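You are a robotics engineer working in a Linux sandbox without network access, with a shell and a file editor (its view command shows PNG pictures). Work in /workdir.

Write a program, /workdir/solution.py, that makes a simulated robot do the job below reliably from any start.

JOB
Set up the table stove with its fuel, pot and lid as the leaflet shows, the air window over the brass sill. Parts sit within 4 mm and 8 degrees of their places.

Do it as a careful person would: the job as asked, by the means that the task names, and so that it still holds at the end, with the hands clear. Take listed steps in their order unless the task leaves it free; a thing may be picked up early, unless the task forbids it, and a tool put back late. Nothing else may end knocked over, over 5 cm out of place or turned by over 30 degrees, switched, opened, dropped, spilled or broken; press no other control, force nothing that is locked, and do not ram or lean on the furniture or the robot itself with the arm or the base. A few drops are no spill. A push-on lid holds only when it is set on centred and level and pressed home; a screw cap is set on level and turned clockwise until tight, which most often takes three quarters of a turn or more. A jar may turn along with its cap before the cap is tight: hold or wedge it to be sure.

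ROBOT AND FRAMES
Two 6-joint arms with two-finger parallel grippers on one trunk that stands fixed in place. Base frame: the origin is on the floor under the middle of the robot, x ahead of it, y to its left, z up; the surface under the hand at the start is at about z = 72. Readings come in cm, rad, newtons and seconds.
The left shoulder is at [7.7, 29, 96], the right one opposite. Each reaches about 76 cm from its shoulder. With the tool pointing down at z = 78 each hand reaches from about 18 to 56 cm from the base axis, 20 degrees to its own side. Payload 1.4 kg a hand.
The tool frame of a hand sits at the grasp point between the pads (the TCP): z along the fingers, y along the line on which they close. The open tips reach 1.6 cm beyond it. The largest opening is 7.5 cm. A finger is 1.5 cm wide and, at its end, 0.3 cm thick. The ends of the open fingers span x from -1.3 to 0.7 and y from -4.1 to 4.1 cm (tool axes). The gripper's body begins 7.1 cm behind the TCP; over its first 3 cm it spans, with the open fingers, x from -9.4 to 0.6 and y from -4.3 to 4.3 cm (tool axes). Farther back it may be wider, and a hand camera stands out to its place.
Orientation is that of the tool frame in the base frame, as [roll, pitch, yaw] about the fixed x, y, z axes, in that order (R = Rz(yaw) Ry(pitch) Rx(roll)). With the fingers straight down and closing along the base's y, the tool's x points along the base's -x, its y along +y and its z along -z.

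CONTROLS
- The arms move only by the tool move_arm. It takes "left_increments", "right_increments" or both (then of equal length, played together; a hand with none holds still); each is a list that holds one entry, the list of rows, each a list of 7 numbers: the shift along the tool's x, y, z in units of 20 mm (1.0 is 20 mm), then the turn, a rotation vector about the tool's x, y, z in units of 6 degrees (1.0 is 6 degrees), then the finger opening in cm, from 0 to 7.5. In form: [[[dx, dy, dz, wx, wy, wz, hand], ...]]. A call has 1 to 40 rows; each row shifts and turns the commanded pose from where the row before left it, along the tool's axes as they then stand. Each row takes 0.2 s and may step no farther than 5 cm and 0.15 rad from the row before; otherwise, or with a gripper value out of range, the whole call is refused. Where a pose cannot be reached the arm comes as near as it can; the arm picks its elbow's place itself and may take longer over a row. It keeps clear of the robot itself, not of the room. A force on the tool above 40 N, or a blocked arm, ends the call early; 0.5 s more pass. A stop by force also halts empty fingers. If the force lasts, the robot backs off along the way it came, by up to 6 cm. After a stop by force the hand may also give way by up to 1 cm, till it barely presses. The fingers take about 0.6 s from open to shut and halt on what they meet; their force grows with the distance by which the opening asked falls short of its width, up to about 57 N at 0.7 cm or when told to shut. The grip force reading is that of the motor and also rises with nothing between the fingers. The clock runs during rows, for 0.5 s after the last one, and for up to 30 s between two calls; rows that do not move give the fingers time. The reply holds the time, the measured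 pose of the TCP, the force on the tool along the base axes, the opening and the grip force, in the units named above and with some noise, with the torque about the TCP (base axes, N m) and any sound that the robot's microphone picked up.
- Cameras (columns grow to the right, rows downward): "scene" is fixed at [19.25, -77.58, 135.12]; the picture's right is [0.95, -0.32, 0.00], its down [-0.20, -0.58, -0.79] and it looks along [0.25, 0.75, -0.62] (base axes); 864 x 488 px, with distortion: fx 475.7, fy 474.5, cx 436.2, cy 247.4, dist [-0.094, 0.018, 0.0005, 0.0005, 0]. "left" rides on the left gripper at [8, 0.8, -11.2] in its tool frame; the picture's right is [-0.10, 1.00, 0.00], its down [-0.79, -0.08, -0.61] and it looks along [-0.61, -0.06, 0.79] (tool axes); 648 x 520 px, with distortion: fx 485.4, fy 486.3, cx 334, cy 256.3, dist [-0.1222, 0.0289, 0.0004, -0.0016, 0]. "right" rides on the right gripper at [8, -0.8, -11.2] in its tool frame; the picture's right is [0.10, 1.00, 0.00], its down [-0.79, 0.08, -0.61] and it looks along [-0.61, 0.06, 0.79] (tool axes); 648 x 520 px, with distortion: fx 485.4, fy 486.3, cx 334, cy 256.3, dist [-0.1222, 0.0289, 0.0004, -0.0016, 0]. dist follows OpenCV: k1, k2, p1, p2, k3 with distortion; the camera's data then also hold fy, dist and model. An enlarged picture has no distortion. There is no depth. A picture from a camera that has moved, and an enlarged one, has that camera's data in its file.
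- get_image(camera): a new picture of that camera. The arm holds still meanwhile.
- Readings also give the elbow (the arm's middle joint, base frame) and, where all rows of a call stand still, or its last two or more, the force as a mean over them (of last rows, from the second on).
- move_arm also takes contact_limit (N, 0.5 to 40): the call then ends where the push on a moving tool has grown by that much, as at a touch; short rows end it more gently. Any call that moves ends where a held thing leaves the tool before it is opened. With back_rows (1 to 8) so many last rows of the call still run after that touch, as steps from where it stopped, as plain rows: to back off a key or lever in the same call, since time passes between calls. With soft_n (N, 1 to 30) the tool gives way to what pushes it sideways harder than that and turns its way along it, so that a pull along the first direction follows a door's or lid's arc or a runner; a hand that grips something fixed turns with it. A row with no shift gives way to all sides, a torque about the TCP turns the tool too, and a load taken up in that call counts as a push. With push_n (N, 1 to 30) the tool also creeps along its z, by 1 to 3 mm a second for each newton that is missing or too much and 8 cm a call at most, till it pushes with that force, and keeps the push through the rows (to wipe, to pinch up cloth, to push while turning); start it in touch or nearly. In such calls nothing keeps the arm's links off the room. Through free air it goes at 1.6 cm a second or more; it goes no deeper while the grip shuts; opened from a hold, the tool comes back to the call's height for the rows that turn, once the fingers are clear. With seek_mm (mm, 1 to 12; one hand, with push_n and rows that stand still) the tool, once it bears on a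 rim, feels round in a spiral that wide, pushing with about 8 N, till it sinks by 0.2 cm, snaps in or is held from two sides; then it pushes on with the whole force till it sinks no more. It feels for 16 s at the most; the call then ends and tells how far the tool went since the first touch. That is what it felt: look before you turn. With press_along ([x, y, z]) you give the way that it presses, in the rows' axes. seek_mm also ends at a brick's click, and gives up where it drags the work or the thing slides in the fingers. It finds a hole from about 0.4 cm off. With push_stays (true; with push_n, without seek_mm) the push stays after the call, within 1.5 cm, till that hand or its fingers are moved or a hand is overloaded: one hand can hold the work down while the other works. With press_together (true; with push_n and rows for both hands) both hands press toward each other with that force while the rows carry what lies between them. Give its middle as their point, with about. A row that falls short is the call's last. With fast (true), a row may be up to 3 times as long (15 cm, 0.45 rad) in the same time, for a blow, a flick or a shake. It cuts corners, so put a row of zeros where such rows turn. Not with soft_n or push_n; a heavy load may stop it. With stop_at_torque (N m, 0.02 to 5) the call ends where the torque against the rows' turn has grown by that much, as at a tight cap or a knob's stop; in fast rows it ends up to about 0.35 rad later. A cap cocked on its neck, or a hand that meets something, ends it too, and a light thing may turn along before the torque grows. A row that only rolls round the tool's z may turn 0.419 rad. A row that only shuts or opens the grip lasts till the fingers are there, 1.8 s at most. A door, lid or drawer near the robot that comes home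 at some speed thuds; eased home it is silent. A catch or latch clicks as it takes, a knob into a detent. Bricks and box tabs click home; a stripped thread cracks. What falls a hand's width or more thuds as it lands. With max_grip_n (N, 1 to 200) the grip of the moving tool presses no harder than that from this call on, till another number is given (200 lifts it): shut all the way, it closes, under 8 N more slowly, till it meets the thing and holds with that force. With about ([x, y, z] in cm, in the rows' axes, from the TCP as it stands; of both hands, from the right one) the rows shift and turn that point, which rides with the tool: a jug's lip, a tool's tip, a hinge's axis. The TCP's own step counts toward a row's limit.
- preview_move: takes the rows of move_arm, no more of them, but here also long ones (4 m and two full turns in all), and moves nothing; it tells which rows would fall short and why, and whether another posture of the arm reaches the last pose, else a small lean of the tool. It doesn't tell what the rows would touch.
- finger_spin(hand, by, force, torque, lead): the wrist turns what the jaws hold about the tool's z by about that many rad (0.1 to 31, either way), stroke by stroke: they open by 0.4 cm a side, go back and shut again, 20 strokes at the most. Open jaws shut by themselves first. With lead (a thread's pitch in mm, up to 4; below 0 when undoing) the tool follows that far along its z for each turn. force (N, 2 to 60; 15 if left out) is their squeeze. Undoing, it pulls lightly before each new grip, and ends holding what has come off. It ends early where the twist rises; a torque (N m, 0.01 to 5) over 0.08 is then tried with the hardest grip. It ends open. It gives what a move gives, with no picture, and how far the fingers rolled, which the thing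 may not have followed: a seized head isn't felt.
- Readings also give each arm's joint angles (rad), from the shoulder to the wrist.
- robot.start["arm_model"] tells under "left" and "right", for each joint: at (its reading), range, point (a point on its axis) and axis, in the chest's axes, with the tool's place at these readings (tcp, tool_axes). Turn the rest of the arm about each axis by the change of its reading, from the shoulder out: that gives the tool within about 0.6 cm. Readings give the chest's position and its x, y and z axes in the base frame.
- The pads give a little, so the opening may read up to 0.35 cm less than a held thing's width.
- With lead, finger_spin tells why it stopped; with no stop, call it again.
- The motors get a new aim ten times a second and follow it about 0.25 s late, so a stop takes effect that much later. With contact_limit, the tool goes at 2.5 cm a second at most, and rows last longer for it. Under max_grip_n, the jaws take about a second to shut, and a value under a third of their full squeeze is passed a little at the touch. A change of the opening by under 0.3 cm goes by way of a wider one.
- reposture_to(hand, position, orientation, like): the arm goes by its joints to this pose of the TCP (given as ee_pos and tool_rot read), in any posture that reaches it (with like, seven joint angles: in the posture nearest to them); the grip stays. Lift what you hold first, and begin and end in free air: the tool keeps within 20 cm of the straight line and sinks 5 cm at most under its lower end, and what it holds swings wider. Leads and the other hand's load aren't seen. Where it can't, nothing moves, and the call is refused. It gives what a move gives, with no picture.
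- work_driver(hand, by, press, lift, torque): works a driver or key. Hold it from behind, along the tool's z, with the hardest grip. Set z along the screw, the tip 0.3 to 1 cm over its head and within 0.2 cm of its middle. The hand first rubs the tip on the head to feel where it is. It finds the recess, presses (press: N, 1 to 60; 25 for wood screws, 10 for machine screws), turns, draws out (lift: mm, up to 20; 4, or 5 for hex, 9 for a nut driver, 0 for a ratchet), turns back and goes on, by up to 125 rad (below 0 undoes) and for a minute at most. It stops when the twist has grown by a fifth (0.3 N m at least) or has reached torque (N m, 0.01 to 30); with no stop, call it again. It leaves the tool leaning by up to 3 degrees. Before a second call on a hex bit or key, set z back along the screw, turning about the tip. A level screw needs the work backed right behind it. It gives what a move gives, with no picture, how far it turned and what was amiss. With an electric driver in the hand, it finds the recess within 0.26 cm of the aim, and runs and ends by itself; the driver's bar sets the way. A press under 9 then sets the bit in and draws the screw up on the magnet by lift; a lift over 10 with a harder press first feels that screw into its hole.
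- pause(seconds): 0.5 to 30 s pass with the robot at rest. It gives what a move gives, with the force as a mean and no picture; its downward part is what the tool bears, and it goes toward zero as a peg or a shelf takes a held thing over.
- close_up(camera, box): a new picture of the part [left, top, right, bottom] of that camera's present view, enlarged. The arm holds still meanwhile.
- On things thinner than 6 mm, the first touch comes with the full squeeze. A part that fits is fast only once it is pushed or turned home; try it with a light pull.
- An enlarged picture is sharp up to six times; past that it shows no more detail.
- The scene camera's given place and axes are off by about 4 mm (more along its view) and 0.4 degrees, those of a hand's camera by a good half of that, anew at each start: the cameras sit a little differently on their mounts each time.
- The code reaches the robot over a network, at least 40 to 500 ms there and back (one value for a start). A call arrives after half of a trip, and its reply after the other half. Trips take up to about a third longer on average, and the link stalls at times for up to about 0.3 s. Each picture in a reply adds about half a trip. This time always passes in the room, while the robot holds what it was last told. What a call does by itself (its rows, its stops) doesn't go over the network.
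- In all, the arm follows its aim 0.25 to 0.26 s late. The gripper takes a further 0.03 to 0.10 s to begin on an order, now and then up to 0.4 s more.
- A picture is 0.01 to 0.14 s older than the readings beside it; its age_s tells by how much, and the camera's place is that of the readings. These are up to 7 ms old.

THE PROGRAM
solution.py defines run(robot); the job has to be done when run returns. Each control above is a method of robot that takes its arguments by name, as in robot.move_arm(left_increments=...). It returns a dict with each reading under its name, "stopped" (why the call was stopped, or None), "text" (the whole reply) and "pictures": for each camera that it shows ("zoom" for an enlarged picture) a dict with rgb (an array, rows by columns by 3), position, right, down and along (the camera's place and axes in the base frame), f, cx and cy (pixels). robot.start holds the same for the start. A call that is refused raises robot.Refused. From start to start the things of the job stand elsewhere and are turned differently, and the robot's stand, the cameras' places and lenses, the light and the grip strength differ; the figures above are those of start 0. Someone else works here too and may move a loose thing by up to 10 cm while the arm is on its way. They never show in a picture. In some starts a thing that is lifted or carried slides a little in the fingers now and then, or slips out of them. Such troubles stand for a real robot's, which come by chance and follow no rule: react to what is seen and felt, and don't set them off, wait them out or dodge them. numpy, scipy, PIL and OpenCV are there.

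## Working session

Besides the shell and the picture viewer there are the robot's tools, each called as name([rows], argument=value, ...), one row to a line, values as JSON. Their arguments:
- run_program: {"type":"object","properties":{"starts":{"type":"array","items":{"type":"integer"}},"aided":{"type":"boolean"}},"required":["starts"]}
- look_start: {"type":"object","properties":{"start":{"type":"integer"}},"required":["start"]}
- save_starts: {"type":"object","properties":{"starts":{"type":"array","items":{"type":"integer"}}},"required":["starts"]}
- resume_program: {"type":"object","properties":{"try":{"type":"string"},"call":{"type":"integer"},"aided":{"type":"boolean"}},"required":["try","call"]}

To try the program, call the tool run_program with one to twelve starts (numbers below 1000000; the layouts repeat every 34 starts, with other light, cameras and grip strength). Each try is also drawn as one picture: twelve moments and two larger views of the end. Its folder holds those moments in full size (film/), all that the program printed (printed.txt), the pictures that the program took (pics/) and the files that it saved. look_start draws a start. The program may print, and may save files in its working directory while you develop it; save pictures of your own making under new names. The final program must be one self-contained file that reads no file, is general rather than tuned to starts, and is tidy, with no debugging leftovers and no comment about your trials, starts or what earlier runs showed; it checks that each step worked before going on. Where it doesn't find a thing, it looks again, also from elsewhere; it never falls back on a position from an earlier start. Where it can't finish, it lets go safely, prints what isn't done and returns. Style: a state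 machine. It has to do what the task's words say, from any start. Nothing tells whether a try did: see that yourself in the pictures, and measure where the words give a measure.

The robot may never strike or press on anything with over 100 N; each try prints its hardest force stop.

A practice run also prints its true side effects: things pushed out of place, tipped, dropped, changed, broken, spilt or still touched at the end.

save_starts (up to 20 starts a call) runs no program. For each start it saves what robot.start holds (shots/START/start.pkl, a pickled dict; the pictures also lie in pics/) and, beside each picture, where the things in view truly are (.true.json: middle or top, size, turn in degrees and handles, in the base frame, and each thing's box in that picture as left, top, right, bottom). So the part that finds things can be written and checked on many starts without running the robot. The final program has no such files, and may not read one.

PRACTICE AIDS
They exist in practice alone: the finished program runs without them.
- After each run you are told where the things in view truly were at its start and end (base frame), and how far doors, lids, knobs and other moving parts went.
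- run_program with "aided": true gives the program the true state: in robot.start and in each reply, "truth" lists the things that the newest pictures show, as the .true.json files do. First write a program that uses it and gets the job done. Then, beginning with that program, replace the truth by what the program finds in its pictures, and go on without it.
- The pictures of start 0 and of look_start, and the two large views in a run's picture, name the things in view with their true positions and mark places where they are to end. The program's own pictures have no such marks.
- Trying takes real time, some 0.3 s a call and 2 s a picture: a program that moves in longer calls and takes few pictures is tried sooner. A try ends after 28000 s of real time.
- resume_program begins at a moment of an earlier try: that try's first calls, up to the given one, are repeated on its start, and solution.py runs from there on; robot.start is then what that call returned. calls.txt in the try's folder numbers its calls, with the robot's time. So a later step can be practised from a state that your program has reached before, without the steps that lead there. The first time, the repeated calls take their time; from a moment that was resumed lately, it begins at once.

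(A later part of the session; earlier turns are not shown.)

```bash
cd /workdir; cat dev/src/c_view.py dev/src/d_arm.py dev/src/f_belief.py
```

```text
# --------------------------------------------------------------------------------------
# Pictures, and the fit of a shape's edges to one
# --------------------------------------------------------------------------------------

DIRECTIONS = 8
HALF_CONTRAST = 0.03


def camera_pose(picture):
    axes = np.array([picture["right"], picture["down"], picture["along"]]).T
    return pose(Rotation.from_matrix(axes).as_matrix(), picture["position"])


class View:
    """A picture without its lens distortion."""

    def __init__(self, picture):
        rgb = np.ascontiguousarray(picture["rgb"])
        self.f, self.centre = picture["f"], np.array([picture["cx"], picture["cy"]])
        self.valid = np.ones(rgb.shape[:2], np.uint8)
        if picture.get("dist") is not None:
            border = 24
            lens = np.array([[self.f, 0, self.centre[0]], [0, picture["fy"], self.centre[1]], [0, 0, 1]])
            self.centre = self.centre + border
            ideal = np.array([[self.f, 0, self.centre[0]], [0, self.f, self.centre[1]], [0, 0, 1]])
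            size = (rgb.shape[1] + 2 * border, rgb.shape[0] + 2 * border)
            maps = cv2.initUndistortRectifyMap(lens, np.array(picture["dist"], float), None, ideal, size, cv2.CV_32FC1)
            rgb = cv2.remap(rgb, *maps, cv2.INTER_CUBIC, borderMode=cv2.BORDER_REPLICATE)
            self.valid = cv2.remap(self.valid, *maps, cv2.INTER_NEAREST)
        self.valid = cv2.erode(self.valid, np.ones((5, 5), np.uint8), borderValue=0) > 0
        self.tone = cv2.GaussianBlur(np.log(rgb.astype(np.float32) + 25), (0, 0), 0.7)
        self.told = camera_pose(picture)

    def project(self, spots):
        return spots[..., :2] / np.maximum(spots[..., 2:], 0.5) * self.f + self.centre

    def indices(self, spots):
        """Rows and columns of these points in the camera's axes. The picture's rim is never valid."""
        pixels = np.clip(self.project(spots) + 0.5, 0, np.array(self.valid.shape[::-1]) - 1).astype(int)
        return pixels[..., 1], pixels[..., 0]

    def shows(self, spots):
        return self.valid[self.indices(spots)] & (spots[..., 2] > 1)

    @cached_property
    def edge_maps(self):
        """For ever coarser cells: whether an edge of each direction passes nearby, less the clutter around."""
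        dx, dy = cv2.Sobel(self.tone, -1, 1, 0, scale=1 / 8), cv2.Sobel(self.tone, -1, 0, 1, scale=1 / 8)
        cos, sin = (dx * dx - dy * dy).sum(-1), 2 * (dx * dy).sum(-1)
        power = np.hypot(cos, sin) + 1e-9
        strength = self.valid * power / (power + HALF_CONTRAST ** 2)
        angles = np.arange(DIRECTIONS, dtype=np.float32) * np.float32(2 * np.pi / DIRECTIONS)
        agreement = (cos / power)[..., None] * np.cos(angles) + (sin / power)[..., None] * np.sin(angles)
        layer = np.clip(2.2 * agreement - 1, 0, 1) * strength[..., None]
        maps = []
        for _ in range(6):
            layer = cv2.dilate(layer, np.ones((3, 3)) if not maps else np.ones((2, 2)))
            near = cv2.GaussianBlur(layer, (0, 0), 0.9)
            maps.append(near - 0.6 * cv2.blur(near, (11, 11)))
            layer = np.ascontiguousarray(np.pad(layer, ((0, 1), (0, 1), (0, 0)), "edge")[1::2, 1::2])
        return maps

    def contrast(self, pixels, normals, reach):
        """How fast the colour changes along each normal, at whole pixels out to `reach` both ways."""
        steps = np.arange(-reach - 1, reach + 2)[None, :, None] * normals[:, None, :]
        along = normals[:, ::-1] * [1.5, -1.5]
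        profile = 0
        for side in (-1, 0, 1):
            spots = ((pixels + side * along)[:, None, :] + steps).astype(np.float32)
            profile = profile + cv2.remap(self.tone, spots[..., 0], spots[..., 1], cv2.INTER_LINEAR,
                                          borderMode=cv2.BORDER_REPLICATE) / 3
        return length(profile[:, 2:] - profile[:, :-2]) / 2


def image_edges(view, relative, points, directions):
    """Pixels and normals of edge points, and how a small move of the shape shifts them along the normals."""
    spots, along = apply(relative, points), directions @ relative[:3, :3].T
    pixels = view.project(spots)
    normals = unit((view.project(spots + 0.01 * along) - pixels)[:, ::-1] * [1, -1])
    depth = np.maximum(spots[:, 2:], 0.5)
    push = np.c_[normals, -(normals * spots[:, :2]).sum(1) / depth[:, 0]] * view.f / depth @ relative[:3, :3]
    return pixels, normals, np.c_[push, np.cross(points, push)]


def contrast_peaks(contrast, most=6):
    """Offsets (pixels) and weights of the strongest edges along each normal."""
    left, middle, right = contrast[:, :-2], contrast[:, 1:-1], contrast[:, 2:]
    strength = np.where((middle > left) & (middle >= right), middle ** 2, 0)
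    offset = np.arange(middle.shape[1]) - (middle.shape[1] - 1) / 2
    offset = offset + np.clip(0.5 * (left - right) / (left - 2 * middle + right - 1e-9), -0.5, 0.5)
    best = np.argsort(-strength, axis=1)[:, :most]
    strength = np.take_along_axis(strength, best, 1)
    return np.take_along_axis(offset, best, 1), strength / (strength + HALF_CONTRAST ** 2)


@dataclass
class Match:
    """A shape's pose in a camera's axes, and what the picture says for it."""
    pose: np.ndarray
    score: float = 0.0
    share: float = 0.0
    weight: np.ndarray = None
    pull: np.ndarray = None


class EdgeFit:
    """Fits a shape to a view. `hidden` tells which points in the camera's axes other things cover.

    With a `box`, only the edges inside it count.
    """

    FEWEST_POINTS = 14

    def __init__(self, view, shape, hidden, box=None):
        self.view, self.shape, self.hidden, self.box = view, shape, hidden, box

    def visible(self, relative):
        points, directions = self.shape.edges_from(inverse(relative)[:3, 3])
        spots = apply(relative, points)
        seen = self.view.shows(spots)
        if self.box:
            seen &= np.all((points > self.box[0]) & (points < self.box[1]), axis=1)
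        seen[seen] = ~self.hidden(spots[seen])
        return points[seen], directions[seen], seen.mean() if seen.any() else 0.0

    def match(self, start, doubt):
        """The best pose near `start`, which has the covariance `doubt`."""
        points, directions, share = self.visible(start)
        if len(points) < self.FEWEST_POINTS:
            return Match(start, share=share)
        pick = np.linspace(0, len(points) - 1, min(len(points), 150)).astype(int)
        result = Match(self.search(start, doubt, points[pick], directions[pick]))
        for widths in ((2.0, 1.6, 1.3, 1.0), (1.3, 1.0, 1.0, 1.0)):
            result = self.refine(result.pose, start, np.linalg.inv(doubt), widths)
        return result

    def search(self, start, doubt, points, directions):
        """Lets a swarm of poses climb from the coarse edge maps to the fine ones."""
        random, root = np.random.default_rng(0), np.linalg.cholesky(doubt)
        _, normals, slopes = image_edges(self.view, start, points, directions)
        bins = np.round(np.arctan2(normals[:, 1], normals[:, 0]) * DIRECTIONS / np.pi).astype(int) % DIRECTIONS
        effect = root.T @ slopes.T @ slopes @ root / len(points)
        coarsest = int(np.clip(np.log2(np.sqrt(np.trace(effect)) / 2 + 1e-9), 0, len(self.view.edge_maps) - 1))
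        swarm, scatter = np.zeros((1, 6)), 1.3 * np.eye(6)
        for level in (coarsest, *range(coarsest, -1, -1), 0):
            count = 1500 if len(swarm) == 1 else 600
            young = swarm[random.integers(len(swarm), size=count)] + random.normal(size=(count, 6)) @ scatter.T
            swarm = np.vstack([swarm, young])
            steps = swarm @ root.T
            turns = start[:3, :3] @ Rotation.from_rotvec(steps[:, 3:]).as_matrix()
            rows, columns = self.view.indices(points @ turns.transpose(0, 2, 1) + apply(start, steps[:, :3])[:, None])
            scores = self.view.edge_maps[level][rows >> level, columns >> level, bins].mean(axis=1)
            swarm = swarm[np.argsort(0.002 * (swarm ** 2).sum(1) - scores)[:25]]
            scatter = np.linalg.cholesky(np.linalg.inv(np.eye(6) + effect / (0.6 * 2 ** level) ** 2))
        return start @ nudge(root @ swarm[0])

    def refine(self, relative, start, firmness, widths):
        """Draws the edge points to the nearby peaks of contrast."""
        points, directions, share = self.visible(relative)
        if len(points) < self.FEWEST_POINTS:
            return Match(relative, share=share)
        pixels, normals, slopes = image_edges(self.view, relative, points, directions)
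        blur = np.maximum(0.9, 0.025 * self.view.f / apply(relative, points)[:, 2:])
        reach = int(4 + 5 * np.median(blur))
        offsets, weights = contrast_peaks(self.view.contrast(pixels, normals, reach))
        home, step = difference(relative, start), np.zeros(6)
        for width in widths:
            votes = weights * np.exp(-0.5 * ((offsets - slopes @ step[:, None]) / (width * blur)) ** 2)
            votes /= (votes.sum(1, keepdims=True) + 0.1) * (width * blur) ** 2 * max(1, len(points) / 60)
            weight, pull = slopes.T @ (slopes * votes.sum(1, keepdims=True)), slopes.T @ (votes * offsets).sum(1)
            step = np.linalg.solve(weight + firmness, pull + firmness @ home)
        hits = (weights * np.exp(-0.5 * ((offsets - slopes @ step[:, None]) / (1.3 * blur)) ** 2)).max(axis=1)
        chance = np.minimum(1, weights.sum(1) * 1.3 * blur[:, 0] * np.sqrt(2 * np.pi) / (2 * reach - 1))
        return Match(relative @ nudge(step), (hits - 0.5 * chance).mean(), share, weight, pull - weight @ step)


# --------------------------------------------------------------------------------------
# The robot's body, as solids for what it hides and as balls for what it may touch
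# --------------------------------------------------------------------------------------

OPEN = 7.5
FINGER = np.array([(1.6, 0.45, -0.8, 0.27), (-1.45, 0.7, -2.95, 0.6), (-5.2, 0.7, -5.4, 2.17),
                   (-6.4, 0.7, -7.0, 2.7)])  # cross-sections: z, near x, far x, thickness
PALM = Shape([block((-9.4, 1.0), (-6, 6), (-10, -6.4))])
SHOULDERS = Shape([block((-8, 15.5), (-44, 44), (83, 89))])


def finger_solids(width, sections=FINGER):
    return [Convex([(x, side * (width / 2 + y), z) for z, near, far, thickness in pair
                    for x in (near, far) for y in (0, thickness)])
            for side in (-1, 1) for pair in zip(sections, sections[1:])]


def finger_outline(width):
    """The fingers with only those edges that stand out against the background."""
    shape = Shape(finger_solids(width, FINGER[:3]))
    shape.rows = shape.rows[shape.points[:, 2] > FINGER[2, 0] + 0.2] * np.r_[np.ones(10), 0]
    shape.points = shape.rows[:, :3]
    return shape


def hand_balls(width):
    """Rows of centre and radius, in the tool's axes."""
    balls = []
    for z in (1.4, 0.6, -0.4, -1.5, -2.8, -4.2, -5.8):
        near, far, thickness = (np.interp(-z, -FINGER[:, 0], column) for column in FINGER.T[1:])
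        balls += [(x, side * (width + thickness) / 2, z, thickness / 2)
                  for x in np.linspace(far + thickness / 2, near - thickness / 2, 4) for side in (-1, 1)]
    balls += [(x, y, -8.3, 2) for x in (-8, -4.4, -0.8) for y in (-4, -1.3, 1.3, 4)]
    balls += [(-4.4, 0, z, 3.6) for z in (-12, -15)] + [(x, 0, -12.5, 1.3) for x in (0.5, 3, 5.5)]
    return np.array(balls + [(8.5, 0, -11.9, 2.7)])


def moved(frame, balls):
    return np.c_[apply(frame, balls[:, :3]), balls[:, 3]]


def link_balls(kin, q):
    points = kin.frames(q)[0]
    centres = np.vstack([np.linspace(points[i], points[i + 1], count) for i, count in ((1, 7), (2, 7), (3, 3))])
    return np.c_[centres, np.full(len(centres), 5.0)]


# --------------------------------------------------------------------------------------
# One arm: moves in joint space, with the friction and the load's sag led ahead
# --------------------------------------------------------------------------------------

STIFFNESS = np.array([80.0, 80.0, 80.0, 10.0, 10.0, 10.0])
DEAD_BAND = np.array([0.007, 0.026, 0.019, 0.021, 0.019, 0.015])
WIND_UP = np.array([0.45, 0.05, 0.05, 0.045, 0.13, 0.09])


class Interrupted(Exception):
    """A move did not go as it was told."""


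class Arm:
    """Its angles `q` are those of the joint readings, which differ from the true ones by a few degrees."""

    def __init__(self, robot, side):
        self.robot, self.side = robot, side
        self.kin = Kinematics(robot.start["arm_model"][side], robot.start["chest position"])
        self.friction, self.tuned = np.ones(6), False
        self.opening, self.weight, self.weight_at = OPEN, 0.0, np.zeros(3)
        self.command, self.aim = self.motor_angles(robot.start), None
        self.read(robot.start)

    def motor_angles(self, reply):
        """The joint readings, sharpened by the finer reading of the TCP."""
        q = np.array(reply[self.side + "_joint angles"])[JOINT_SLOTS]
        tool, lever = self.kin.forward(q), self.kin.jacobian(q)[:3]
        gain = lever.T @ np.linalg.inv(lever @ lever.T + np.eye(3) * (0.012 / 0.0006) ** 2)
        return q + gain @ (reply[self.side + "_ee_pos"] - tool[:3, 3])

    def band(self, q):
        """How far each joint trails its command. The shoulder's friction grows with its load."""
        reach = length(self.kin.frames(q)[0][4, :2] - self.kin.origin[:2])
        return DEAD_BAND * self.friction * np.r_[1, reach / 40, np.ones(4)]

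    def read(self, reply):
        self.motors = self.motor_angles(reply)
        self.q = self.motors - WIND_UP * np.clip(self.command - self.motors, -1.5 * DEAD_BAND, 1.5 * DEAD_BAND)
        self.width = reply[self.side + "_width"]

    def rest(self, q, push=0.0):
        """The command under which the joints at q bear no friction, and press down with `push` newtons."""
        jacobian, lever = self.kin.jacobian(q), self.kin.forward(q)[:3, :3] @ self.weight_at
        return q + (self.weight - push) * np.r_[Z, np.cross(lever, Z)] @ jacobian / 100 / STIFFNESS

    def send(self, commands, **options):
        rows, aim, self.aim = [], self.kin.forward(self.command), None
        for command in commands:
            goal = self.kin.forward(command)
            step = difference(aim, goal)
            for left in range(int(max(length(step[:3]) / 4.5, length(step[3:]) / 0.14)) + 1, 0, -1):
                step = difference(aim, goal) / left
                aim = aim @ nudge(step)
                rows.append([*(step[:3] / 2), *(step[3:] / (6 * DEG)), self.opening])
        for first in range(0, len(rows), 40):
            reply = self.robot.move_arm(**{self.side + "_increments": [rows[first:first + 40]]}, **options)
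            trouble = reply["stopped"] or next((reply[key] for key in reply if "out of reach" in key), None)
            self.command = self.motor_angles(reply) if trouble else commands[-1]
            self.read(reply)
            if trouble:
                self.tuned = False
                raise Interrupted(trouble)

    def follow(self, path, relax=True, push=0.0):
        """Runs the joints through `path`, one entry a row, each led by its dead band."""
        at, way, commands = self.q if self.aim is None else self.aim, np.zeros(6), []
        for q in path:
            moves = np.abs(q - at) > np.where(way * (q - at) > 0, 0, 0.002)
            at, way = np.where(moves, q, at), np.where(moves, np.sign(q - at), way)
            commands.append(self.rest(at, push) + way * self.band(at))
        self.send(commands + commands[-1:] * 2 + [self.rest(at)] * relax)
        self.aim = None if relax else at

    def travel(self, path, speed, relax=True):
        """Follows a path at `speed` cm a row, easing in and out."""
        path = np.vstack([self.q, path])
        points = np.array([self.kin.forward(q)[:3, 3] for q in path])
        rows = np.maximum(length(np.diff(points, axis=0)) / speed, np.abs(np.diff(path, axis=0)).max(1) * 30 / speed)
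        marks = np.r_[0, np.cumsum(rows + 1e-6)]
        times = np.linspace(0, 1, int(1.3 * marks[-1]) + 4)[1:]
        times = marks[-1] * (times - 0.8 * np.sin(2 * np.pi * times) / (2 * np.pi))
        self.follow(np.array([np.interp(times, marks, column) for column in path.T]).T, relax)

    def relax(self):
        self.send([self.rest(self.q)])

    def grip(self, opening, force=200):
        self.opening = float(np.clip(opening, 0, OPEN))
        self.send([self.command] * 4, max_grip_n=force)

    def tune(self):
        """Rocks the joints in free air, to learn their dead bands and where the motors really aim."""
        centre, swing = self.rest(self.q), 2 * self.band(self.q)
        self.send([centre + swing * share for share in (-0.5, -1, -1, 0, 0.4, 0.6, 0.8, 1, 1, 1)])
        high = self.motors
        self.send([centre - swing * share for share in (0, 0.4, 0.6, 0.8, 1, 1, 1)])
        self.friction = np.clip(self.friction * (1.75 - 0.75 * (high - self.motors) / swing), 0.6, 1.5)
        self.command = self.rest((high + self.motors) / 2) - swing
        self.tuned = True
        self.relax()


# --------------------------------------------------------------------------------------
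# What is known of the poses of the parts, the cameras and the arms: one Kalman filter
# --------------------------------------------------------------------------------------

JOINT_ERROR = np.array([1.2, 1.0, 1.5, 2.5, 2.0, 1.5]) * DEG     # the same in every posture
JOINT_DRIFT = np.array([0.25, 0.25, 0.3, 0.4, 0.35, 0.35]) * DEG  # changes with the posture
MODEL_ERROR = 0.025

ANYWHERE = spread(10, 0.02, 0.002, 0.5)
IN_HAND = spread(0.25, 0.2, 0.04, 0.04)
SET_DOWN = spread(0.2, 0.15, 0.025, 0.04)
PUSHED = spread(0.5, 0.001, 0.0001, 0.07)


@dataclass
class Estimate:
    """A pose, and how it changes with the filter's unknowns."""
    pose: np.ndarray
    slope: np.ndarray

    def __matmul__(self, other):
        return Estimate(self.pose @ other.pose, adjoint(inverse(other.pose)) @ self.slope + other.slope)

    def inverse(self):
        return Estimate(inverse(self.pose), -adjoint(self.pose) @ self.slope)


class Belief:
    """A tree of poses. A thing's parent is the room (None), a hand ("left", "right") or a part."""

    def __init__(self, arms, pictures):
        self.arms, self.links, self.parents = arms, {}, {}
        self.errors = {(side, kind): np.zeros(6) for side in arms for kind in ("fixed", "drift")}
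        self.anchors = {side: arm.q for side, arm in arms.items()}
        names = [*self.errors, *(camera + " camera" for camera in pictures), *PARTS]
        self.slots = {name: slice(6 * i, 6 * i + 6) for i, name in enumerate(names)}
        self.cov = np.zeros((6 * len(names), 6 * len(names)))
        self.attach("scene camera", None, camera_pose(pictures["scene"]), spread(0.45, 0.7, 0.008, 0.008))
        for side, arm in arms.items():
            mount = inverse(arm.kin.forward(arm.motors)) @ camera_pose(pictures[side])
            self.attach(side + " camera", side, mount, spread(0.25, 0.3, 0.005, 0.005))
            self.loosen((side, "fixed"), np.diag(JOINT_ERROR ** 2))
            self.loosen((side, "drift"), np.diag(JOINT_DRIFT ** 2))
        self.told = dict(self.links)

    def attach(self, name, parent, link, doubt):
        self.parents[name], self.links[name] = parent, link
        self.transform(name, np.zeros((6, 6)))
        self.loosen(name, doubt)

    def hand_over(self, name, parent, doubt):
        """Gives a part another parent without moving it."""
        self.attach(name, parent, inverse(self.pose(parent)) @ self.pose(name), doubt)

    def loosen(self, name, doubt):
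        self.cov[self.slots[name], self.slots[name]] += doubt

    def transform(self, name, matrix):
        self.cov[self.slots[name]] = matrix @ self.cov[self.slots[name]]
        self.cov[:, self.slots[name]] = self.cov[:, self.slots[name]] @ matrix.T

    def turn_about_z(self, name, angle):
        self.links[name] = self.links[name] @ upright(0, 0, 0, angle)
        self.transform(name, adjoint(upright(0, 0, 0, -angle)))

    def memory(self, side, q):
        return np.exp(-length(q - self.anchors[side]) / 1.2)

    def offset(self, side, q):
        """True joint angles less their readings."""
        return self.errors[side, "fixed"] + self.errors[side, "drift"] * self.memory(side, q)[..., None]

    def true_angles(self, side):
        return self.arms[side].q + self.offset(side, self.arms[side].q)

    def readings(self, side, q):
        """The readings at which the joints truly stand at q."""
        return q - self.offset(side, q - self.offset(side, q))

    def catch_up(self):
        """Forgets as much of the arms' drift as their moves have outdated."""
        for side, arm in self.arms.items():
            kept = 0.98 * self.memory(side, arm.q)
            self.errors[side, "drift"] *= kept
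            self.transform((side, "drift"), kept * np.eye(6))
            self.loosen((side, "drift"), (1 - kept ** 2) * np.diag(JOINT_DRIFT ** 2))
            self.anchors[side] = arm.q

    def estimate(self, name):
        slope = np.zeros((6, len(self.cov)))
        if name is None:
            return Estimate(np.eye(4), slope)
        if name in self.arms:
            kin, q = self.arms[name].kin, self.true_angles(name)
            tool = kin.forward(q)
            for kind in ("fixed", "drift"):
                slope[:, self.slots[name, kind]] = np.kron(np.eye(2), tool[:3, :3].T) @ kin.jacobian(q)
            return Estimate(tool, slope)
        slope[:, self.slots[name]] = np.eye(6)
        return self.estimate(self.parents[name]) @ Estimate(self.links[name], slope)

    def pose(self, name):
        return self.estimate(name).pose

    def doubt(self, estimate):
        return estimate.slope @ self.cov @ estimate.slope.T

    def viewpoint(self, camera, view):
        """The camera's estimate for one picture, which may be an enlarged part of its view."""
        name, told = camera + " camera", self.told[camera + " camera"]
        if camera in self.arms:
            told = self.arms[camera].kin.forward(self.arms[camera].motors) @ told
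        return self.estimate(name) @ Estimate(inverse(told) @ view.told, np.zeros((6, len(self.cov))))

    def seen_from(self, camera, view, name):
        return self.viewpoint(camera, view).inverse() @ self.estimate(name)

    def update(self, camera, view, name, match, extent):
        """Takes in a match, allowing for a shape that is a little larger, smaller or askew."""
        eye = inverse(match.pose)[:3, 3]
        error = spread(1, 1, 2 / extent, 1 / extent)
        error[:3, :3] += np.outer(eye, eye) / extent ** 2
        damping = np.linalg.inv(np.eye(6) + match.weight @ error * MODEL_ERROR ** 2)
        weight, done = damping @ match.weight, np.zeros(len(self.cov))
        for _ in range(3):
            seen = self.seen_from(camera, view, name)
            gain = self.cov @ seen.slope.T @ np.linalg.inv(np.eye(6) + weight @ self.doubt(seen))
            step = gain @ (damping @ match.pull + weight @ (difference(seen.pose, match.pose) + seen.slope @ done))
            for key in self.errors:
                self.errors[key] += (step - done)[self.slots[key]]
            for key in self.links:
                self.links[key] = self.links[key] @ nudge((step - done)[self.slots[key]])
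            done = step
        self.cov -= gain @ weight @ seen.slope @ self.cov
        self.cov = (self.cov + self.cov.T) / 2

    def things(self):
        return {name: self.pose(name) for name in PARTS if name in self.links}

    def held_by(self, side):
        return next((name for name in PARTS if self.parents.get(name) == side), None)

    def body(self, side, q=None):
        """The balls of an arm and its hand, as they stand or at these angles."""
        arm, q = self.arms[side], self.true_angles(side) if q is None else q
        return np.vstack([link_balls(arm.kin, q), moved(arm.kin.forward(q), hand_balls(arm.width))])
```

View /workdir/dev/m.png

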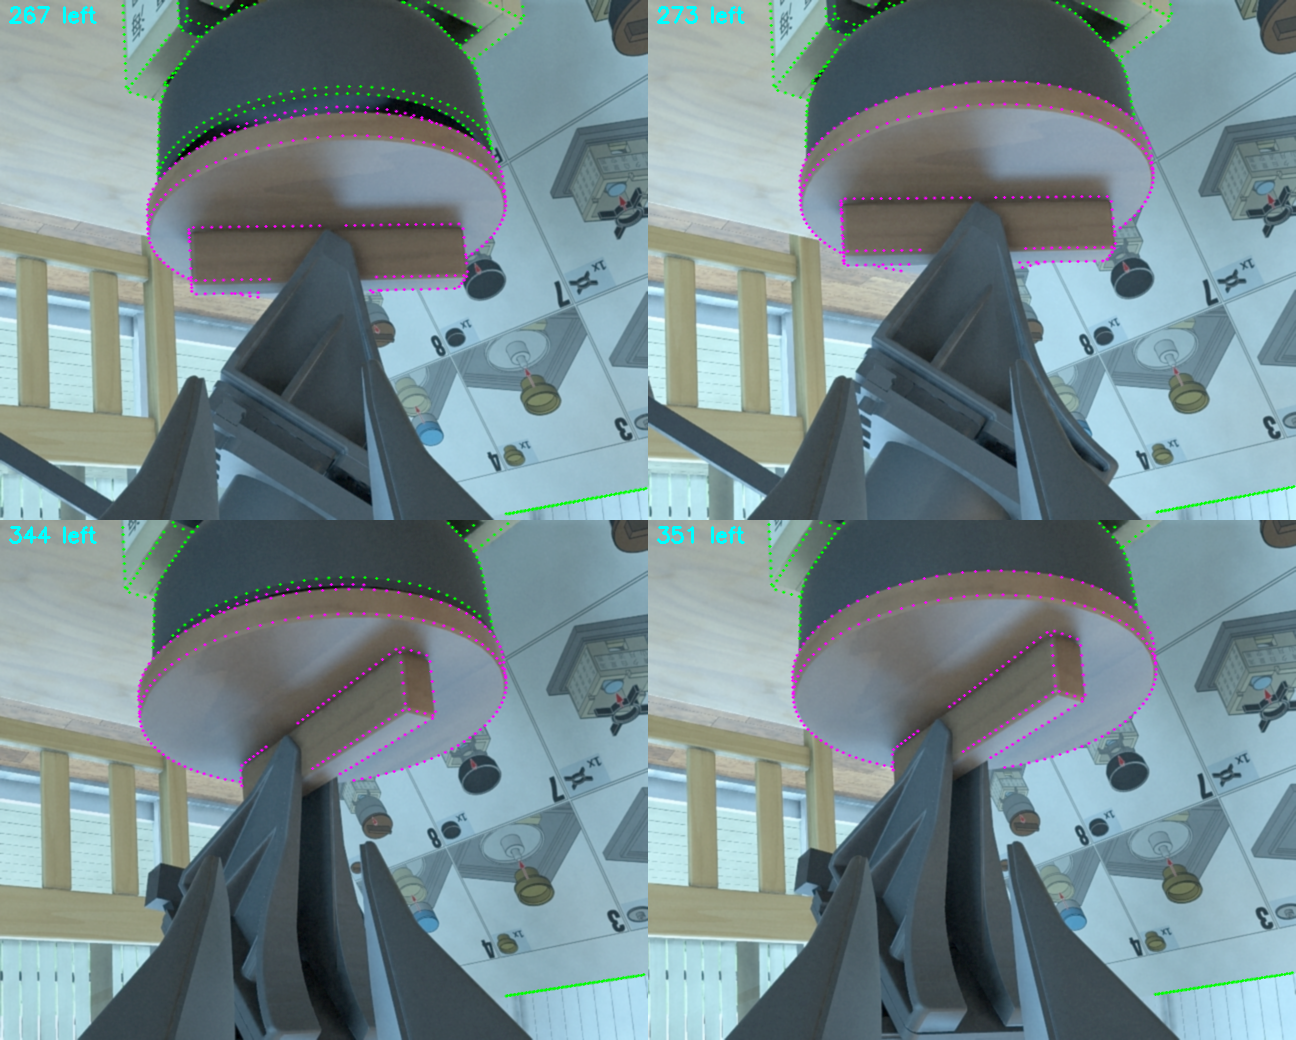

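```bash
cd /workdir; sed -n 500,535p runs/014_start4/log.txt | cut -c1-200; echo ...; sed -n 980,1010p runs/014_start4/log.txt | cut -c1-200; echo ...;  sed -n 412,426p runs/014_start1/log.txt | cut -c1-200; echo ...;  sed -n 1028,1040p runs/014_start1/log.txt | cut -c1-200; sed -n 1070,1085p runs/014_start1/log.txt | cut -c1-200; cat dev/tail.py
```

```text
   look 489 right f485 li0.65/0.5 le0.64/0.2   rel [  5.09 -26.85  -0.67] true [  5.  -26.9  -0.4] tilt 0.4/0
   down miss [-0.28 -0.13  0.32]
   look 491 right f485 li0.58/0.7   rel [  5.07 -26.85  -0.66] true [  5.  -26.9  -0.4] tilt 0.3/0
   down miss [ 0.23 -0.02  0.28]
   look 493 right f485 li0.61/0.7   rel [  5.06 -26.85  -0.66] true [  5.  -26.9  -0.4] tilt 0.3/0
   down miss [-0.42 -0.08 -0.12]
   look 495 right f485 li0.58/0.7   rel [  5.06 -26.85  -0.66] true [  5.  -26.9  -0.4] tilt 0.3/0
  width 1.35
LIFT ['lid'] call 496 t=1220 real=1946
   STOP stopped in row 9 (right hand): the held thing left the tool; the commanded pose is now the measured one t: 1223.2
left_ee_pos: [22.81, 42.27, 100.67]
left_tool_rot: [3.14, 0.248, 2.852]
left_ft_force: [-0.6, 0.8, -0.8]
left_torque: [-0.01, 0.02, 0.0]
left_width: 2.67
left_grasp_force: 0.1
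left_joint ang
  !! Interrupted stopped in row 9 (right hand): the held thing left the tool; the commanded pose is now the measured one
RECOVER ['lid'] call 497 t=1223 real=1948
FIND ['lid'] call 502 t=1235 real=1960
   look 504 right f485 li0.56/0.8  
PLAN ['lid'] call 504 t=1240 real=1967
  plan right cost 1.76 final True tilt 40 goal [51.21 -5.99 86.94]
REACH ['lid'] call 504 t=1240 real=1967
   look 507 right f485 li0.62/0.6  
GRASP ['lid'] call 507 t=1246 real=1975
   look 509 right f485 li0.61/0.7  
   down miss [ 0.16 -0.16  0.34]
   look 511 right f485 li0.61/0.9  
   down miss [ 0.01 -0.22  0.04]
   look 513 right f485 li0.61/0.9  
  width 1.35
LIFT ['lid'] call 514 t=1262 real=1994
   look 516 right f485 li0.63/0.7   rel [  6.05 -27.38   1.49] true [  5.7 -27.4   1.5] tilt 0.5/0
  WEIGH lid right sag mrad [4.9, -7.0, 0.0, -15.9, 5.0, 3.6] torque/N [0.0, -0.504, -0.341, -0.133, 0.008, 0.002] band [ 4. 32. 21. 22. 20. 17.] F [-0.05 -0.25 -1.7 ]
  grip err [-0.13 -0.01  0.05 -0.    0.01  0.  ]
...
   look 937 right f485 li0.58/0.9   rel [  5.4  -27.78  -0.55] true [  5.1 -27.5  -0.4] tilt 0.2/0
   down miss [ 0.19 -0.34  0.12]
   look 939 right f485 li0.58/0.9   rel [  5.4  -27.75  -0.55] true [  5.1 -27.5  -0.4] tilt 0.2/0
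   down miss [ 0.04 -0.33  0.16]
   look 941 right f485 li0.60/0.9   rel [  5.4  -27.76  -0.55] true [  5.1 -27.5  -0.4] tilt 0.2/0
  width 1.35
LIFT ['lid'] call 942 t=2316 real=3795
   STOP stopped in row 9 (right hand): the held thing left the tool; the commanded pose is now the measured one t: 2319.3
left_ee_pos: [22.9, 42.03, 100.39]
left_tool_rot: [-3.14, 0.239, 2.854]
left_ft_force: [-0.2, 0.5, 0.3]
left_torque: [0.0, 0.01, -0.01]
left_width: 2.67
left_grasp_force: 0.1
left_joint angl
  !! Interrupted stopped in row 9 (right hand): the held thing left the tool; the commanded pose is now the measured one
RECOVER ['lid'] call 943 t=2319 real=3798
FIND ['lid'] call 948 t=2332 real=3806
RETIRE ['lid'] call 948 t=2332 real=3806
...
   down miss [-0.25 -0.02  0.02]
   look 405 right f485 li0.56/1.0   rel [-15.77  27.99  -0.27] true [-15.7  28.5  -0.4] tilt 0.9/0
  width 1.37
LIFT ['lid'] call 406 t=928 real=1503
   look 408 right f485 li0.54/0.7   rel [-15.67  28.22   2.72] true [-15.7  28.8   2.5] tilt 1.8/1
  WEIGH lid right sag mrad [-4.3, -2.4, -30.2, 2.8, -1.6, 0.6] torque/N [0.0, -0.608, -0.408, -0.186, -0.01, -0.0] band [ 7. 31. 24. 21. 15. 18.] F [ 0.65  0.2  -1.  ]
  grip err [ 0.07 -0.   -0.06 -0.   -0.01 -0.01]
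CARRY ['lid'] call 412 t=939 real=1522
  !! Interrupted the right arm is held up
RECOVER ['lid'] call 413 t=947 real=1533
CARRY ['lid'] call 417 t=957 real=1548
   look 420 right f485 po0.70/0.5 li0.51/0.7   rel [-0.84  0.59 15.84] true [-0.8  0.7 15.9] tilt 2.3/3
   look 421 left f778 li0.50/0.9   rel [-0.8   0.55 15.8 ] true [-0.8  0.7 15.9] tilt 2.5/3
ALIGN ['lid'] call 421 t=966 real=1567
   down miss [-0.71  0.15 -0.54]
...
   offs mean [ 0.04 -0.08  1.12] max xy 0.09 z 1.09..1.16 trim [ -9.26 -19.39   6.43 -18.09 -17.12 -15.79] F [8.9, 2.3, -0.1]
   look 982 right f485 li0.55/0.7   rel [-0.1  -0.05 14.52] true [-0.1  0.1 14.5] tilt 0.5/0
   look 983 left f776 li0.56/0.8   rel [-0.06 -0.1  14.5 ] true [-0.1  0.1 14.5] tilt 0.3/0
  !! Setback the base is not where it was
RECOVER ['lid'] call 983 t=2255 real=3823
CARRY ['lid'] call 984 t=2259 real=3830
  !! Interrupted the right arm is held up
RECOVER ['lid'] call 986 t=2272 real=3846
CARRY ['lid'] call 990 t=2281 real=3857
   look 993 right f485 li0.51/0.8   rel [-15.94  30.45  17.22] true [-16.2  30.6  16.7] tilt 0.3/1
   look 994 left f1090 li0.39/0.3   rel [-15.83  30.24  16.88] true [-16.2  30.6  16.7] tilt 0.7/1
  !! Setback the base is not where it was
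RECOVER ['lid'] call 994 t=2289 real=3870
   look 1023 right f485 li0.68/0.6   rel [-15.64  24.69  -0.3 ] true [-15.9  24.5  -0.4] tilt 0.4/0
   look 1024 left f1135 ba0.44/0.3 li0.50/1.0   rel [-15.85  24.59  -0.34] true [-15.9  24.5  -0.4] tilt 0.3/0
  WEIGH none right sag mrad [1.8, -10.4, 10.6, 2.5, -2.2, 7.4] torque/N [0.0, -0.575, -0.382, -0.154, 0.046, -0.002] band [ 8. 33. 19. 23. 16. 17.] F [ 0.05  0.15 -0.15]
FIND ['lid'] call 1028 t=2359 real=3966
PLAN ['lid'] call 1028 t=2359 real=3966
  plan left cost 6.54 final True tilt 50 goal [54.22 -4.71 86.95]
REACH ['lid'] call 1028 t=2359 real=3966
  !! Interrupted the left arm is held up
RECOVER ['lid'] call 1031 t=2376 real=3981
FIND ['lid'] call 1036 t=2387 real=3991
RETIRE ['lid'] call 1036 t=2387 real=3991


# ---- development recorder ----
import pickle, time, traceback, copy
np.set_printoptions(precision=2, suppress=True, linewidth=200)
NAMES={'slate stove base':'base','round ash pan':'pan','brass fire cup':'cup','blue fuel tablet':'tablet','clay stove':'stove','iron cross trivet':'trivet','black stew pot':'pot','wooden pot lid':'lid','leaflet':'leaflet'}
def _pack(reply):
    out=dict(reply); out.pop('text',None)
    out['pictures']={k:{**p,'rgb':cv2.imencode('.png',np.ascontiguousarray(p['rgb']))[1]} for k,p in (reply.get('pictures') or {}).items()}
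    return out
class Recorder:
    def __init__(s,robot):
        s.robot,s.start,s.Refused=robot,robot.start,robot.Refused; s.log=[('start',{},_pack(robot.start))]; s.last=robot.start; s.truth={}; s.note(robot.start)
    def note(s,r):
        t=r.get('truth') or []
        if isinstance(t,dict): t=t.get('things',[])
        s.fresh={NAMES[x['name']]:x for x in t if x['name'] in NAMES}; s.truth.update(s.fresh)
    def __getattr__(s,name):
        def call(**kw):
            try: r=getattr(s.robot,name)(**kw)
            except s.Refused as e: s.log.append((name,kw,str(e))); raise
            s.log.append((name,kw,_pack(r))); s.last=r if 't' in r else s.last; s.note(r)
            if r.get('stopped'): LOG('   STOP',r['stopped'],r.get('text','')[:200])
            return r
        return call
LINES=[]
def LOG(*a): LINES.append(' '.join(str(x) for x in a)); ECHO and print(*a,flush=True)
ECHO=False
def _rel(job,rec):
    n=job.todo[0] if job.todo else None; out=''
    if n in job.belief.links and n in rec.truth and 'base' in rec.truth:
        B=job.belief; c=apply(B.pose(n),Z*PARTS[n].shape.height/2); b=apply(B.pose('base'),Z*2.35)
        t,tb=np.array(rec.truth[n]['centre']),np.array(rec.truth['base']['centre'])
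        out=' rel %s true %s tilt %.1f/%s'%(c-b,t-tb,lean_of(B.pose(n))/DEG,rec.truth[n]['tilt'])
    return out
def instrument(job,rec):
    t0=time.time()
    for st in State:
        nm='on_'+st.name.lower()
        if hasattr(job,nm):
            def wrap_(f=getattr(job,nm),st=st):
                LOG('%s %s call %d t=%.0f real=%.0f'%(st.name,job.todo[:1],len(rec.log)-1,rec.last['t'],time.time()-t0))
                try: r=f()
                except Exception as e: LOG('  !!',type(e).__name__,e); raise
                if st is State.PLAN: LOG('  plan',job.plan.side,'cost %.2f'%job.plan.cost,'final',job.plan.final,'tilt %.0f'%(180-lean_of(job.plan.grip)/DEG),'goal',job.plan.goal[:3,3])
                if st is State.GRASP: LOG('  width',job.arm.width)
                if st is State.LIFT: LOG('  grip err',difference(job.plan.grip,inverse(job.belief.links[job.name])))
                if st in(State.SURVEY,): LOG('  '+' '.join('%s %s'%(n,np.r_[T[:2,3],yaw_of(T)/DEG].round(1)) for n,T in job.belief.things().items()),job.eyes.votes)
                return r
            setattr(job,nm,wrap_)
    study,track=job.eyes.study,job.eyes.track; scores=[]
    upd=job.belief.update
    def update(camera,view,name,match,extent): scores.append('%s%.2f/%.1f'%(name[:2],match.score,match.share)); return upd(camera,view,name,match,extent)
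    job.belief.update=update
    def study_(camera,picture,focus=()):
        scores.clear(); r=study(camera,picture,focus)
        LOG('   look',len(rec.log)-1,camera,'f%.0f'%picture['f'],' '.join(scores),'missing %s'%sorted(job.eyes.missing) if job.eyes.missing else '',_rel(job,rec) if job.plan and job.belief.parents.get(job.todo[0] if job.todo else None) else '')
        HOOK(job,rec,camera,picture)
        return r
    job.eyes.study=study_
    off=job.offsets
    def offsets(goal):
        o=off(goal); LOG('   offs mean',o.mean(0),'max xy %.2f z %.2f..%.2f'%(length(o[:,:2]).max(),o[:,2].min(),o[:,2].max()),'trim',job.hands.trim[job.side]*1e3,'F',rec.last.get(job.side+'_ft_force')); return o
    job.offsets=offsets
    cd=job.hands.come_down
    def come_down(side,tool,*a,**k):
        cd(side,tool,*a,**k); LOG('   down miss',job.belief.pose(side)[:3,3]-tool[:3,3])
    job.hands.come_down=come_down
def HOOK(*a): pass
def run(robot):
    rec=Recorder(robot); job=Job(rec); instrument(job,rec)
    try: job.run()
    except Exception: print(traceback.format_exc())
    finally:
        open('log.txt','w').write('\n'.join(LINES)+'\n'); pickle.dump(rec.log,open('record.pkl','wb'))
```

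```bash
cd /workdir; grep -n "WEIGH" runs/014_start4/log.txt | head -14 | cut -c1-220; grep -n "width\|grip err" runs/014_start*/log.txt | head -60 | cut -c1-120; tail -30 runs/014_start4/printed.txt | cut -c1-300
```

```text
23:  WEIGH pan right sag mrad [1.2, -7.6, 4.3, -12.2, -3.1, 3.6] torque/N [0.0, -0.488, -0.305, -0.078, 0.002, 0.002] band [ 6. 36. 11. 26. 19. 15.] F [ 1.    0.85 -1.  ]
46:  WEIGH none right sag mrad [0.8, 1.2, -3.3, 2.9, -2.2, 2.0] torque/N [0.0, -0.5, -0.313, -0.072, -0.018, 0.001] band [ 7. 32. 17. 25. 21. 19.] F [-0.7   0.15  0.1 ]
61:  WEIGH cup right sag mrad [-1.2, -7.1, -10.2, -2.2, -6.0, 6.3] torque/N [0.0, -0.587, -0.364, -0.123, -0.002, 0.002] band [ 7. 37. 17. 23. 21. 17.] F [ 0.35  1.4  -0.6 ]
88:  WEIGH none right sag mrad [0.5, -0.2, 2.7, -2.8, -1.7, 6.1] torque/N [0.0, -0.5, -0.351, -0.114, -0.025, 0.001] band [ 7. 32. 17. 26. 21. 15.] F [ 0.25  0.   -0.3 ]
101:  WEIGH tablet left sag mrad [-0.6, -2.7, -4.9, -0.3, 0.4, -3.9] torque/N [0.0, -0.531, -0.33, -0.1, -0.038, 0.002] band [ 6. 34. 19. 25. 17. 13.] F [-0.15  0.   -0.4 ]
126:  WEIGH none left sag mrad [-0.2, -3.3, -7.4, 12.1, 0.7, 1.8] torque/N [0.0, -0.57, -0.372, -0.122, 0.002, 0.003] band [ 6. 37. 14. 23. 16. 12.] F [ 1.05 -1.1   0.6 ]
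139:  WEIGH stove left sag mrad [-1.8, -20.4, -17.6, -20.1, 15.4, -11.4] torque/N [0.0, -0.445, -0.326, -0.113, 0.046, -0.031] band [ 5. 34. 17. 32. 15. 12.] F [ 0.25  0.4  -3.6 ]
173:  WEIGH none left sag mrad [-0.1, 2.3, -9.9, 4.8, -4.4, 4.8] torque/N [0.0, -0.559, -0.368, -0.116, -0.019, -0.032] band [ 6. 38. 15. 24. 16. 13.] F [ 0.   -0.5  -0.25]
188:  WEIGH trivet right sag mrad [2.7, -6.3, -7.7, -1.5, -13.1, 3.0] torque/N [0.0, -0.317, -0.219, -0.034, -0.039, 0.001] band [ 7. 25. 20. 19. 20. 17.] F [-0.5  -0.05 -2.3 ]
211:  WEIGH none right sag mrad [1.0, 2.3, -1.3, 0.3, -5.4, 7.6] torque/N [0.0, -0.498, -0.329, -0.077, -0.016, 0.0] band [ 7. 28. 22. 20. 20. 16.] F [ 0.15  0.55 -0.75]
226:  WEIGH pot right sag mrad [0.6, -21.0, -11.6, -33.9, 6.7, -6.6] torque/N [0.0, -0.5, -0.336, -0.109, 0.02, -0.031] band [ 6. 34. 19. 31. 19. 16.] F [ 0.05 -0.15 -3.75]
251:  WEIGH none right sag mrad [-4.3, 3.9, -13.3, 11.9, -11.6, 3.3] torque/N [0.0, -0.497, -0.347, -0.096, 0.055, -0.033] band [ 6. 30. 14. 26. 17. 14.] F [ 1.05  0.55 -0.25]
264:  WEIGH lid right sag mrad [0.3, -3.9, -7.3, -2.0, -0.6, 0.0] torque/N [0.0, -0.331, -0.29, -0.122, -0.004, 0.0] band [ 8. 22. 18. 25. 22. 16.] F [ 0.1   0.35 -0.95]
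328:  WEIGH none right sag mrad [-3.0, 2.3, -4.3, -1.6, -4.0, 0.5] torque/N [0.0, -0.447, -0.33, -0.116, 0.008, 0.001] band [ 5. 23. 20. 23. 20. 15.] F [-0.85 -0.15 -0.1 ]
runs/014_start1/log.txt:20:  width 2.48
runs/014_start1/log.txt:24:  grip err [ 0.26 -0.01  0.07  0.    0.01 -0.  ]
runs/014_start1/log.txt:56:  width 4.82
runs/014_start1/log.txt:60:  grip err [-0.13  0.01 -0.17  0.   -0.01 -0.  ]
runs/014_start1/log.txt:94:  width 3.64
runs/014_start1/log.txt:98:  grip err [-0.29  0.02  0.12  0.    0.   -0.  ]
runs/014_start1/log.txt:134:  width 1.19
runs/014_start1/log.txt:138:  grip err [-0.17  0.03  0.2   0.    0.   -0.  ]
runs/014_start1/log.txt:176:  width 5.76
runs/014_start1/log.txt:180:  grip err [-0.02 -0.01 -0.1   0.    0.   -0.01]
runs/014_start1/log.txt:216:  width 0.58
runs/014_start1/log.txt:220:  grip err [ 0.04  0.05  0.03 -0.   -0.    0.  ]
runs/014_start1/log.txt:254:  width 1.37
runs/014_start1/log.txt:258:  grip err [-0.08 -0.01  0.19  0.01  0.    0.  ]
runs/014_start1/log.txt:330:  width 1.37
runs/014_start1/log.txt:335:  grip err [-0.02  0.01  0.15 -0.   -0.   -0.  ]
runs/014_start1/log.txt:414:  width 1.37
runs/014_start1/log.txt:418:  grip err [ 0.07 -0.   -0.06 -0.   -0.01 -0.01]
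runs/014_start1/log.txt:488:  width 1.33
runs/014_start1/log.txt:493:  grip err [-0.14 -0.03 -0.02  0.   -0.    0.  ]
runs/014_start1/log.txt:585:  width 1.37
runs/014_start1/log.txt:590:  grip err [ 0.12 -0.01 -0.11  0.01  0.01  0.01]
runs/014_start1/log.txt:681:  width 1.37
runs/014_start1/log.txt:686:  grip err [-0.04  0.01 -0.03 -0.    0.02  0.01]
runs/014_start1/log.txt:807:  width 1.37
runs/014_start1/log.txt:812:  grip err [ 0.3   0.03 -0.09  0.01  0.01  0.01]
runs/014_start1/log.txt:889:  width 1.37
runs/014_start1/log.txt:893:  grip err [ 0.02  0.01 -0.04 -0.01  0.01 -0.01]
runs/014_start1/log.txt:985:  width 1.37
runs/014_start1/log.txt:990:  grip err [ 0.07  0.02 -0.04 -0.    0.01  0.  ]
runs/014_start4/log.txt:20:  width 2.55
runs/014_start4/log.txt:24:  grip err [ 0.04  0.02 -0.06  0.    0.   -0.  ]
runs/014_start4/log.txt:58:  width 4.8
runs/014_start4/log.txt:62:  grip err [ 0.03  0.03 -0.    0.01 -0.01 -0.01]
runs/014_start4/log.txt:98:  width 3.66
runs/014_start4/log.txt:102:  grip err [-0.    0.02 -0.01  0.    0.   -0.  ]
runs/014_start4/log.txt:136:  width 1.17
runs/014_start4/log.txt:140:  grip err [ 0.17  0.01  0.15 -0.   -0.    0.  ]
runs/014_start4/log.txt:185:  width 5.76
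runs/014_start4/log.txt:189:  grip err [ 0.05  0.03 -0.14  0.01  0.01  0.  ]
runs/014_start4/log.txt:223:  width 0.54
runs/014_start4/log.txt:227:  grip err [-0.17 -0.09 -0.16  0.   -0.01  0.  ]
runs/014_start4/log.txt:261:  width 1.35
runs/014_start4/log.txt:265:  grip err [-0.14  0.02 -0.13 -0.   -0.   -0.  ]
runs/014_start4/log.txt:340:  width 1.35
runs/014_start4/log.txt:344:  grip err [-0.11 -0.   -0.05  0.    0.01  0.  ]
runs/014_start4/log.txt:415:  width 1.35
runs/014_start4/log.txt:419:  grip err [-0.1   0.04 -0.04  0.    0.    0.  ]
runs/014_start4/log.txt:507:  width 1.35
runs/014_start4/log.txt:514:left_width: 2.67
runs/014_start4/log.txt:531:  width 1.35
runs/014_start4/log.txt:535:  grip err [-0.13 -0.01  0.05 -0.    0.01  0.  ]
runs/014_start4/log.txt:621:  width 1.35
runs/014_start4/log.txt:625:  grip err [-0.12  0.09  0.07 -0.01  0.   -0.01]
runs/014_start4/log.txt:701:  width 1.35
runs/014_start4/log.txt:705:  grip err [-0.09  0.02 -0.13  0.01 -0.    0.01]
runs/014_start4/log.txt:781:  width 1.35
runs/014_start4/log.txt:785:  grip err [-0.15 -0.02 -0.11  0.01 -0.01 -0.  ]
runs/014_start4/log.txt:867:  width 1.35
runs/014_start4/log.txt:871:  grip err [-0.13 -0.02 -0.06 -0.   -0.01  0.  ]
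Trouble in LOWER: the base is not where it was
Trouble in LOWER: the base is not where it was
Trouble in LOWER: the base is not where it was
Trouble in LOWER: the base is not where it was
Trouble in LOWER: the base is not where it was
Trouble in LOWER: the base is not where it was
Trouble in LIFT: stopped in row 9 (right hand): the held thing left the tool; the commanded pose is now the measured one
Trouble in LOWER: the base is not where it was
Trouble in LOWER: the base is not where it was
Trouble in LOWER: the base is not where it was
Trouble in LOWER: the base is not where it was
Trouble in ALIGN: the base is not where it was
Trouble in LOWER: the base is not where it was
Trouble in LOWER: the base is not where it was
Trouble in LOWER: the base is not where it was
Trouble in LOWER: the base is not where it was
Trouble in LOWER: the base is not where it was
Trouble in LOWER: the base is not where it was
Trouble in LIFT: stopped in row 9 (right hand): the held thing left the tool; the commanded pose is now the measured one
Not done: lid
```

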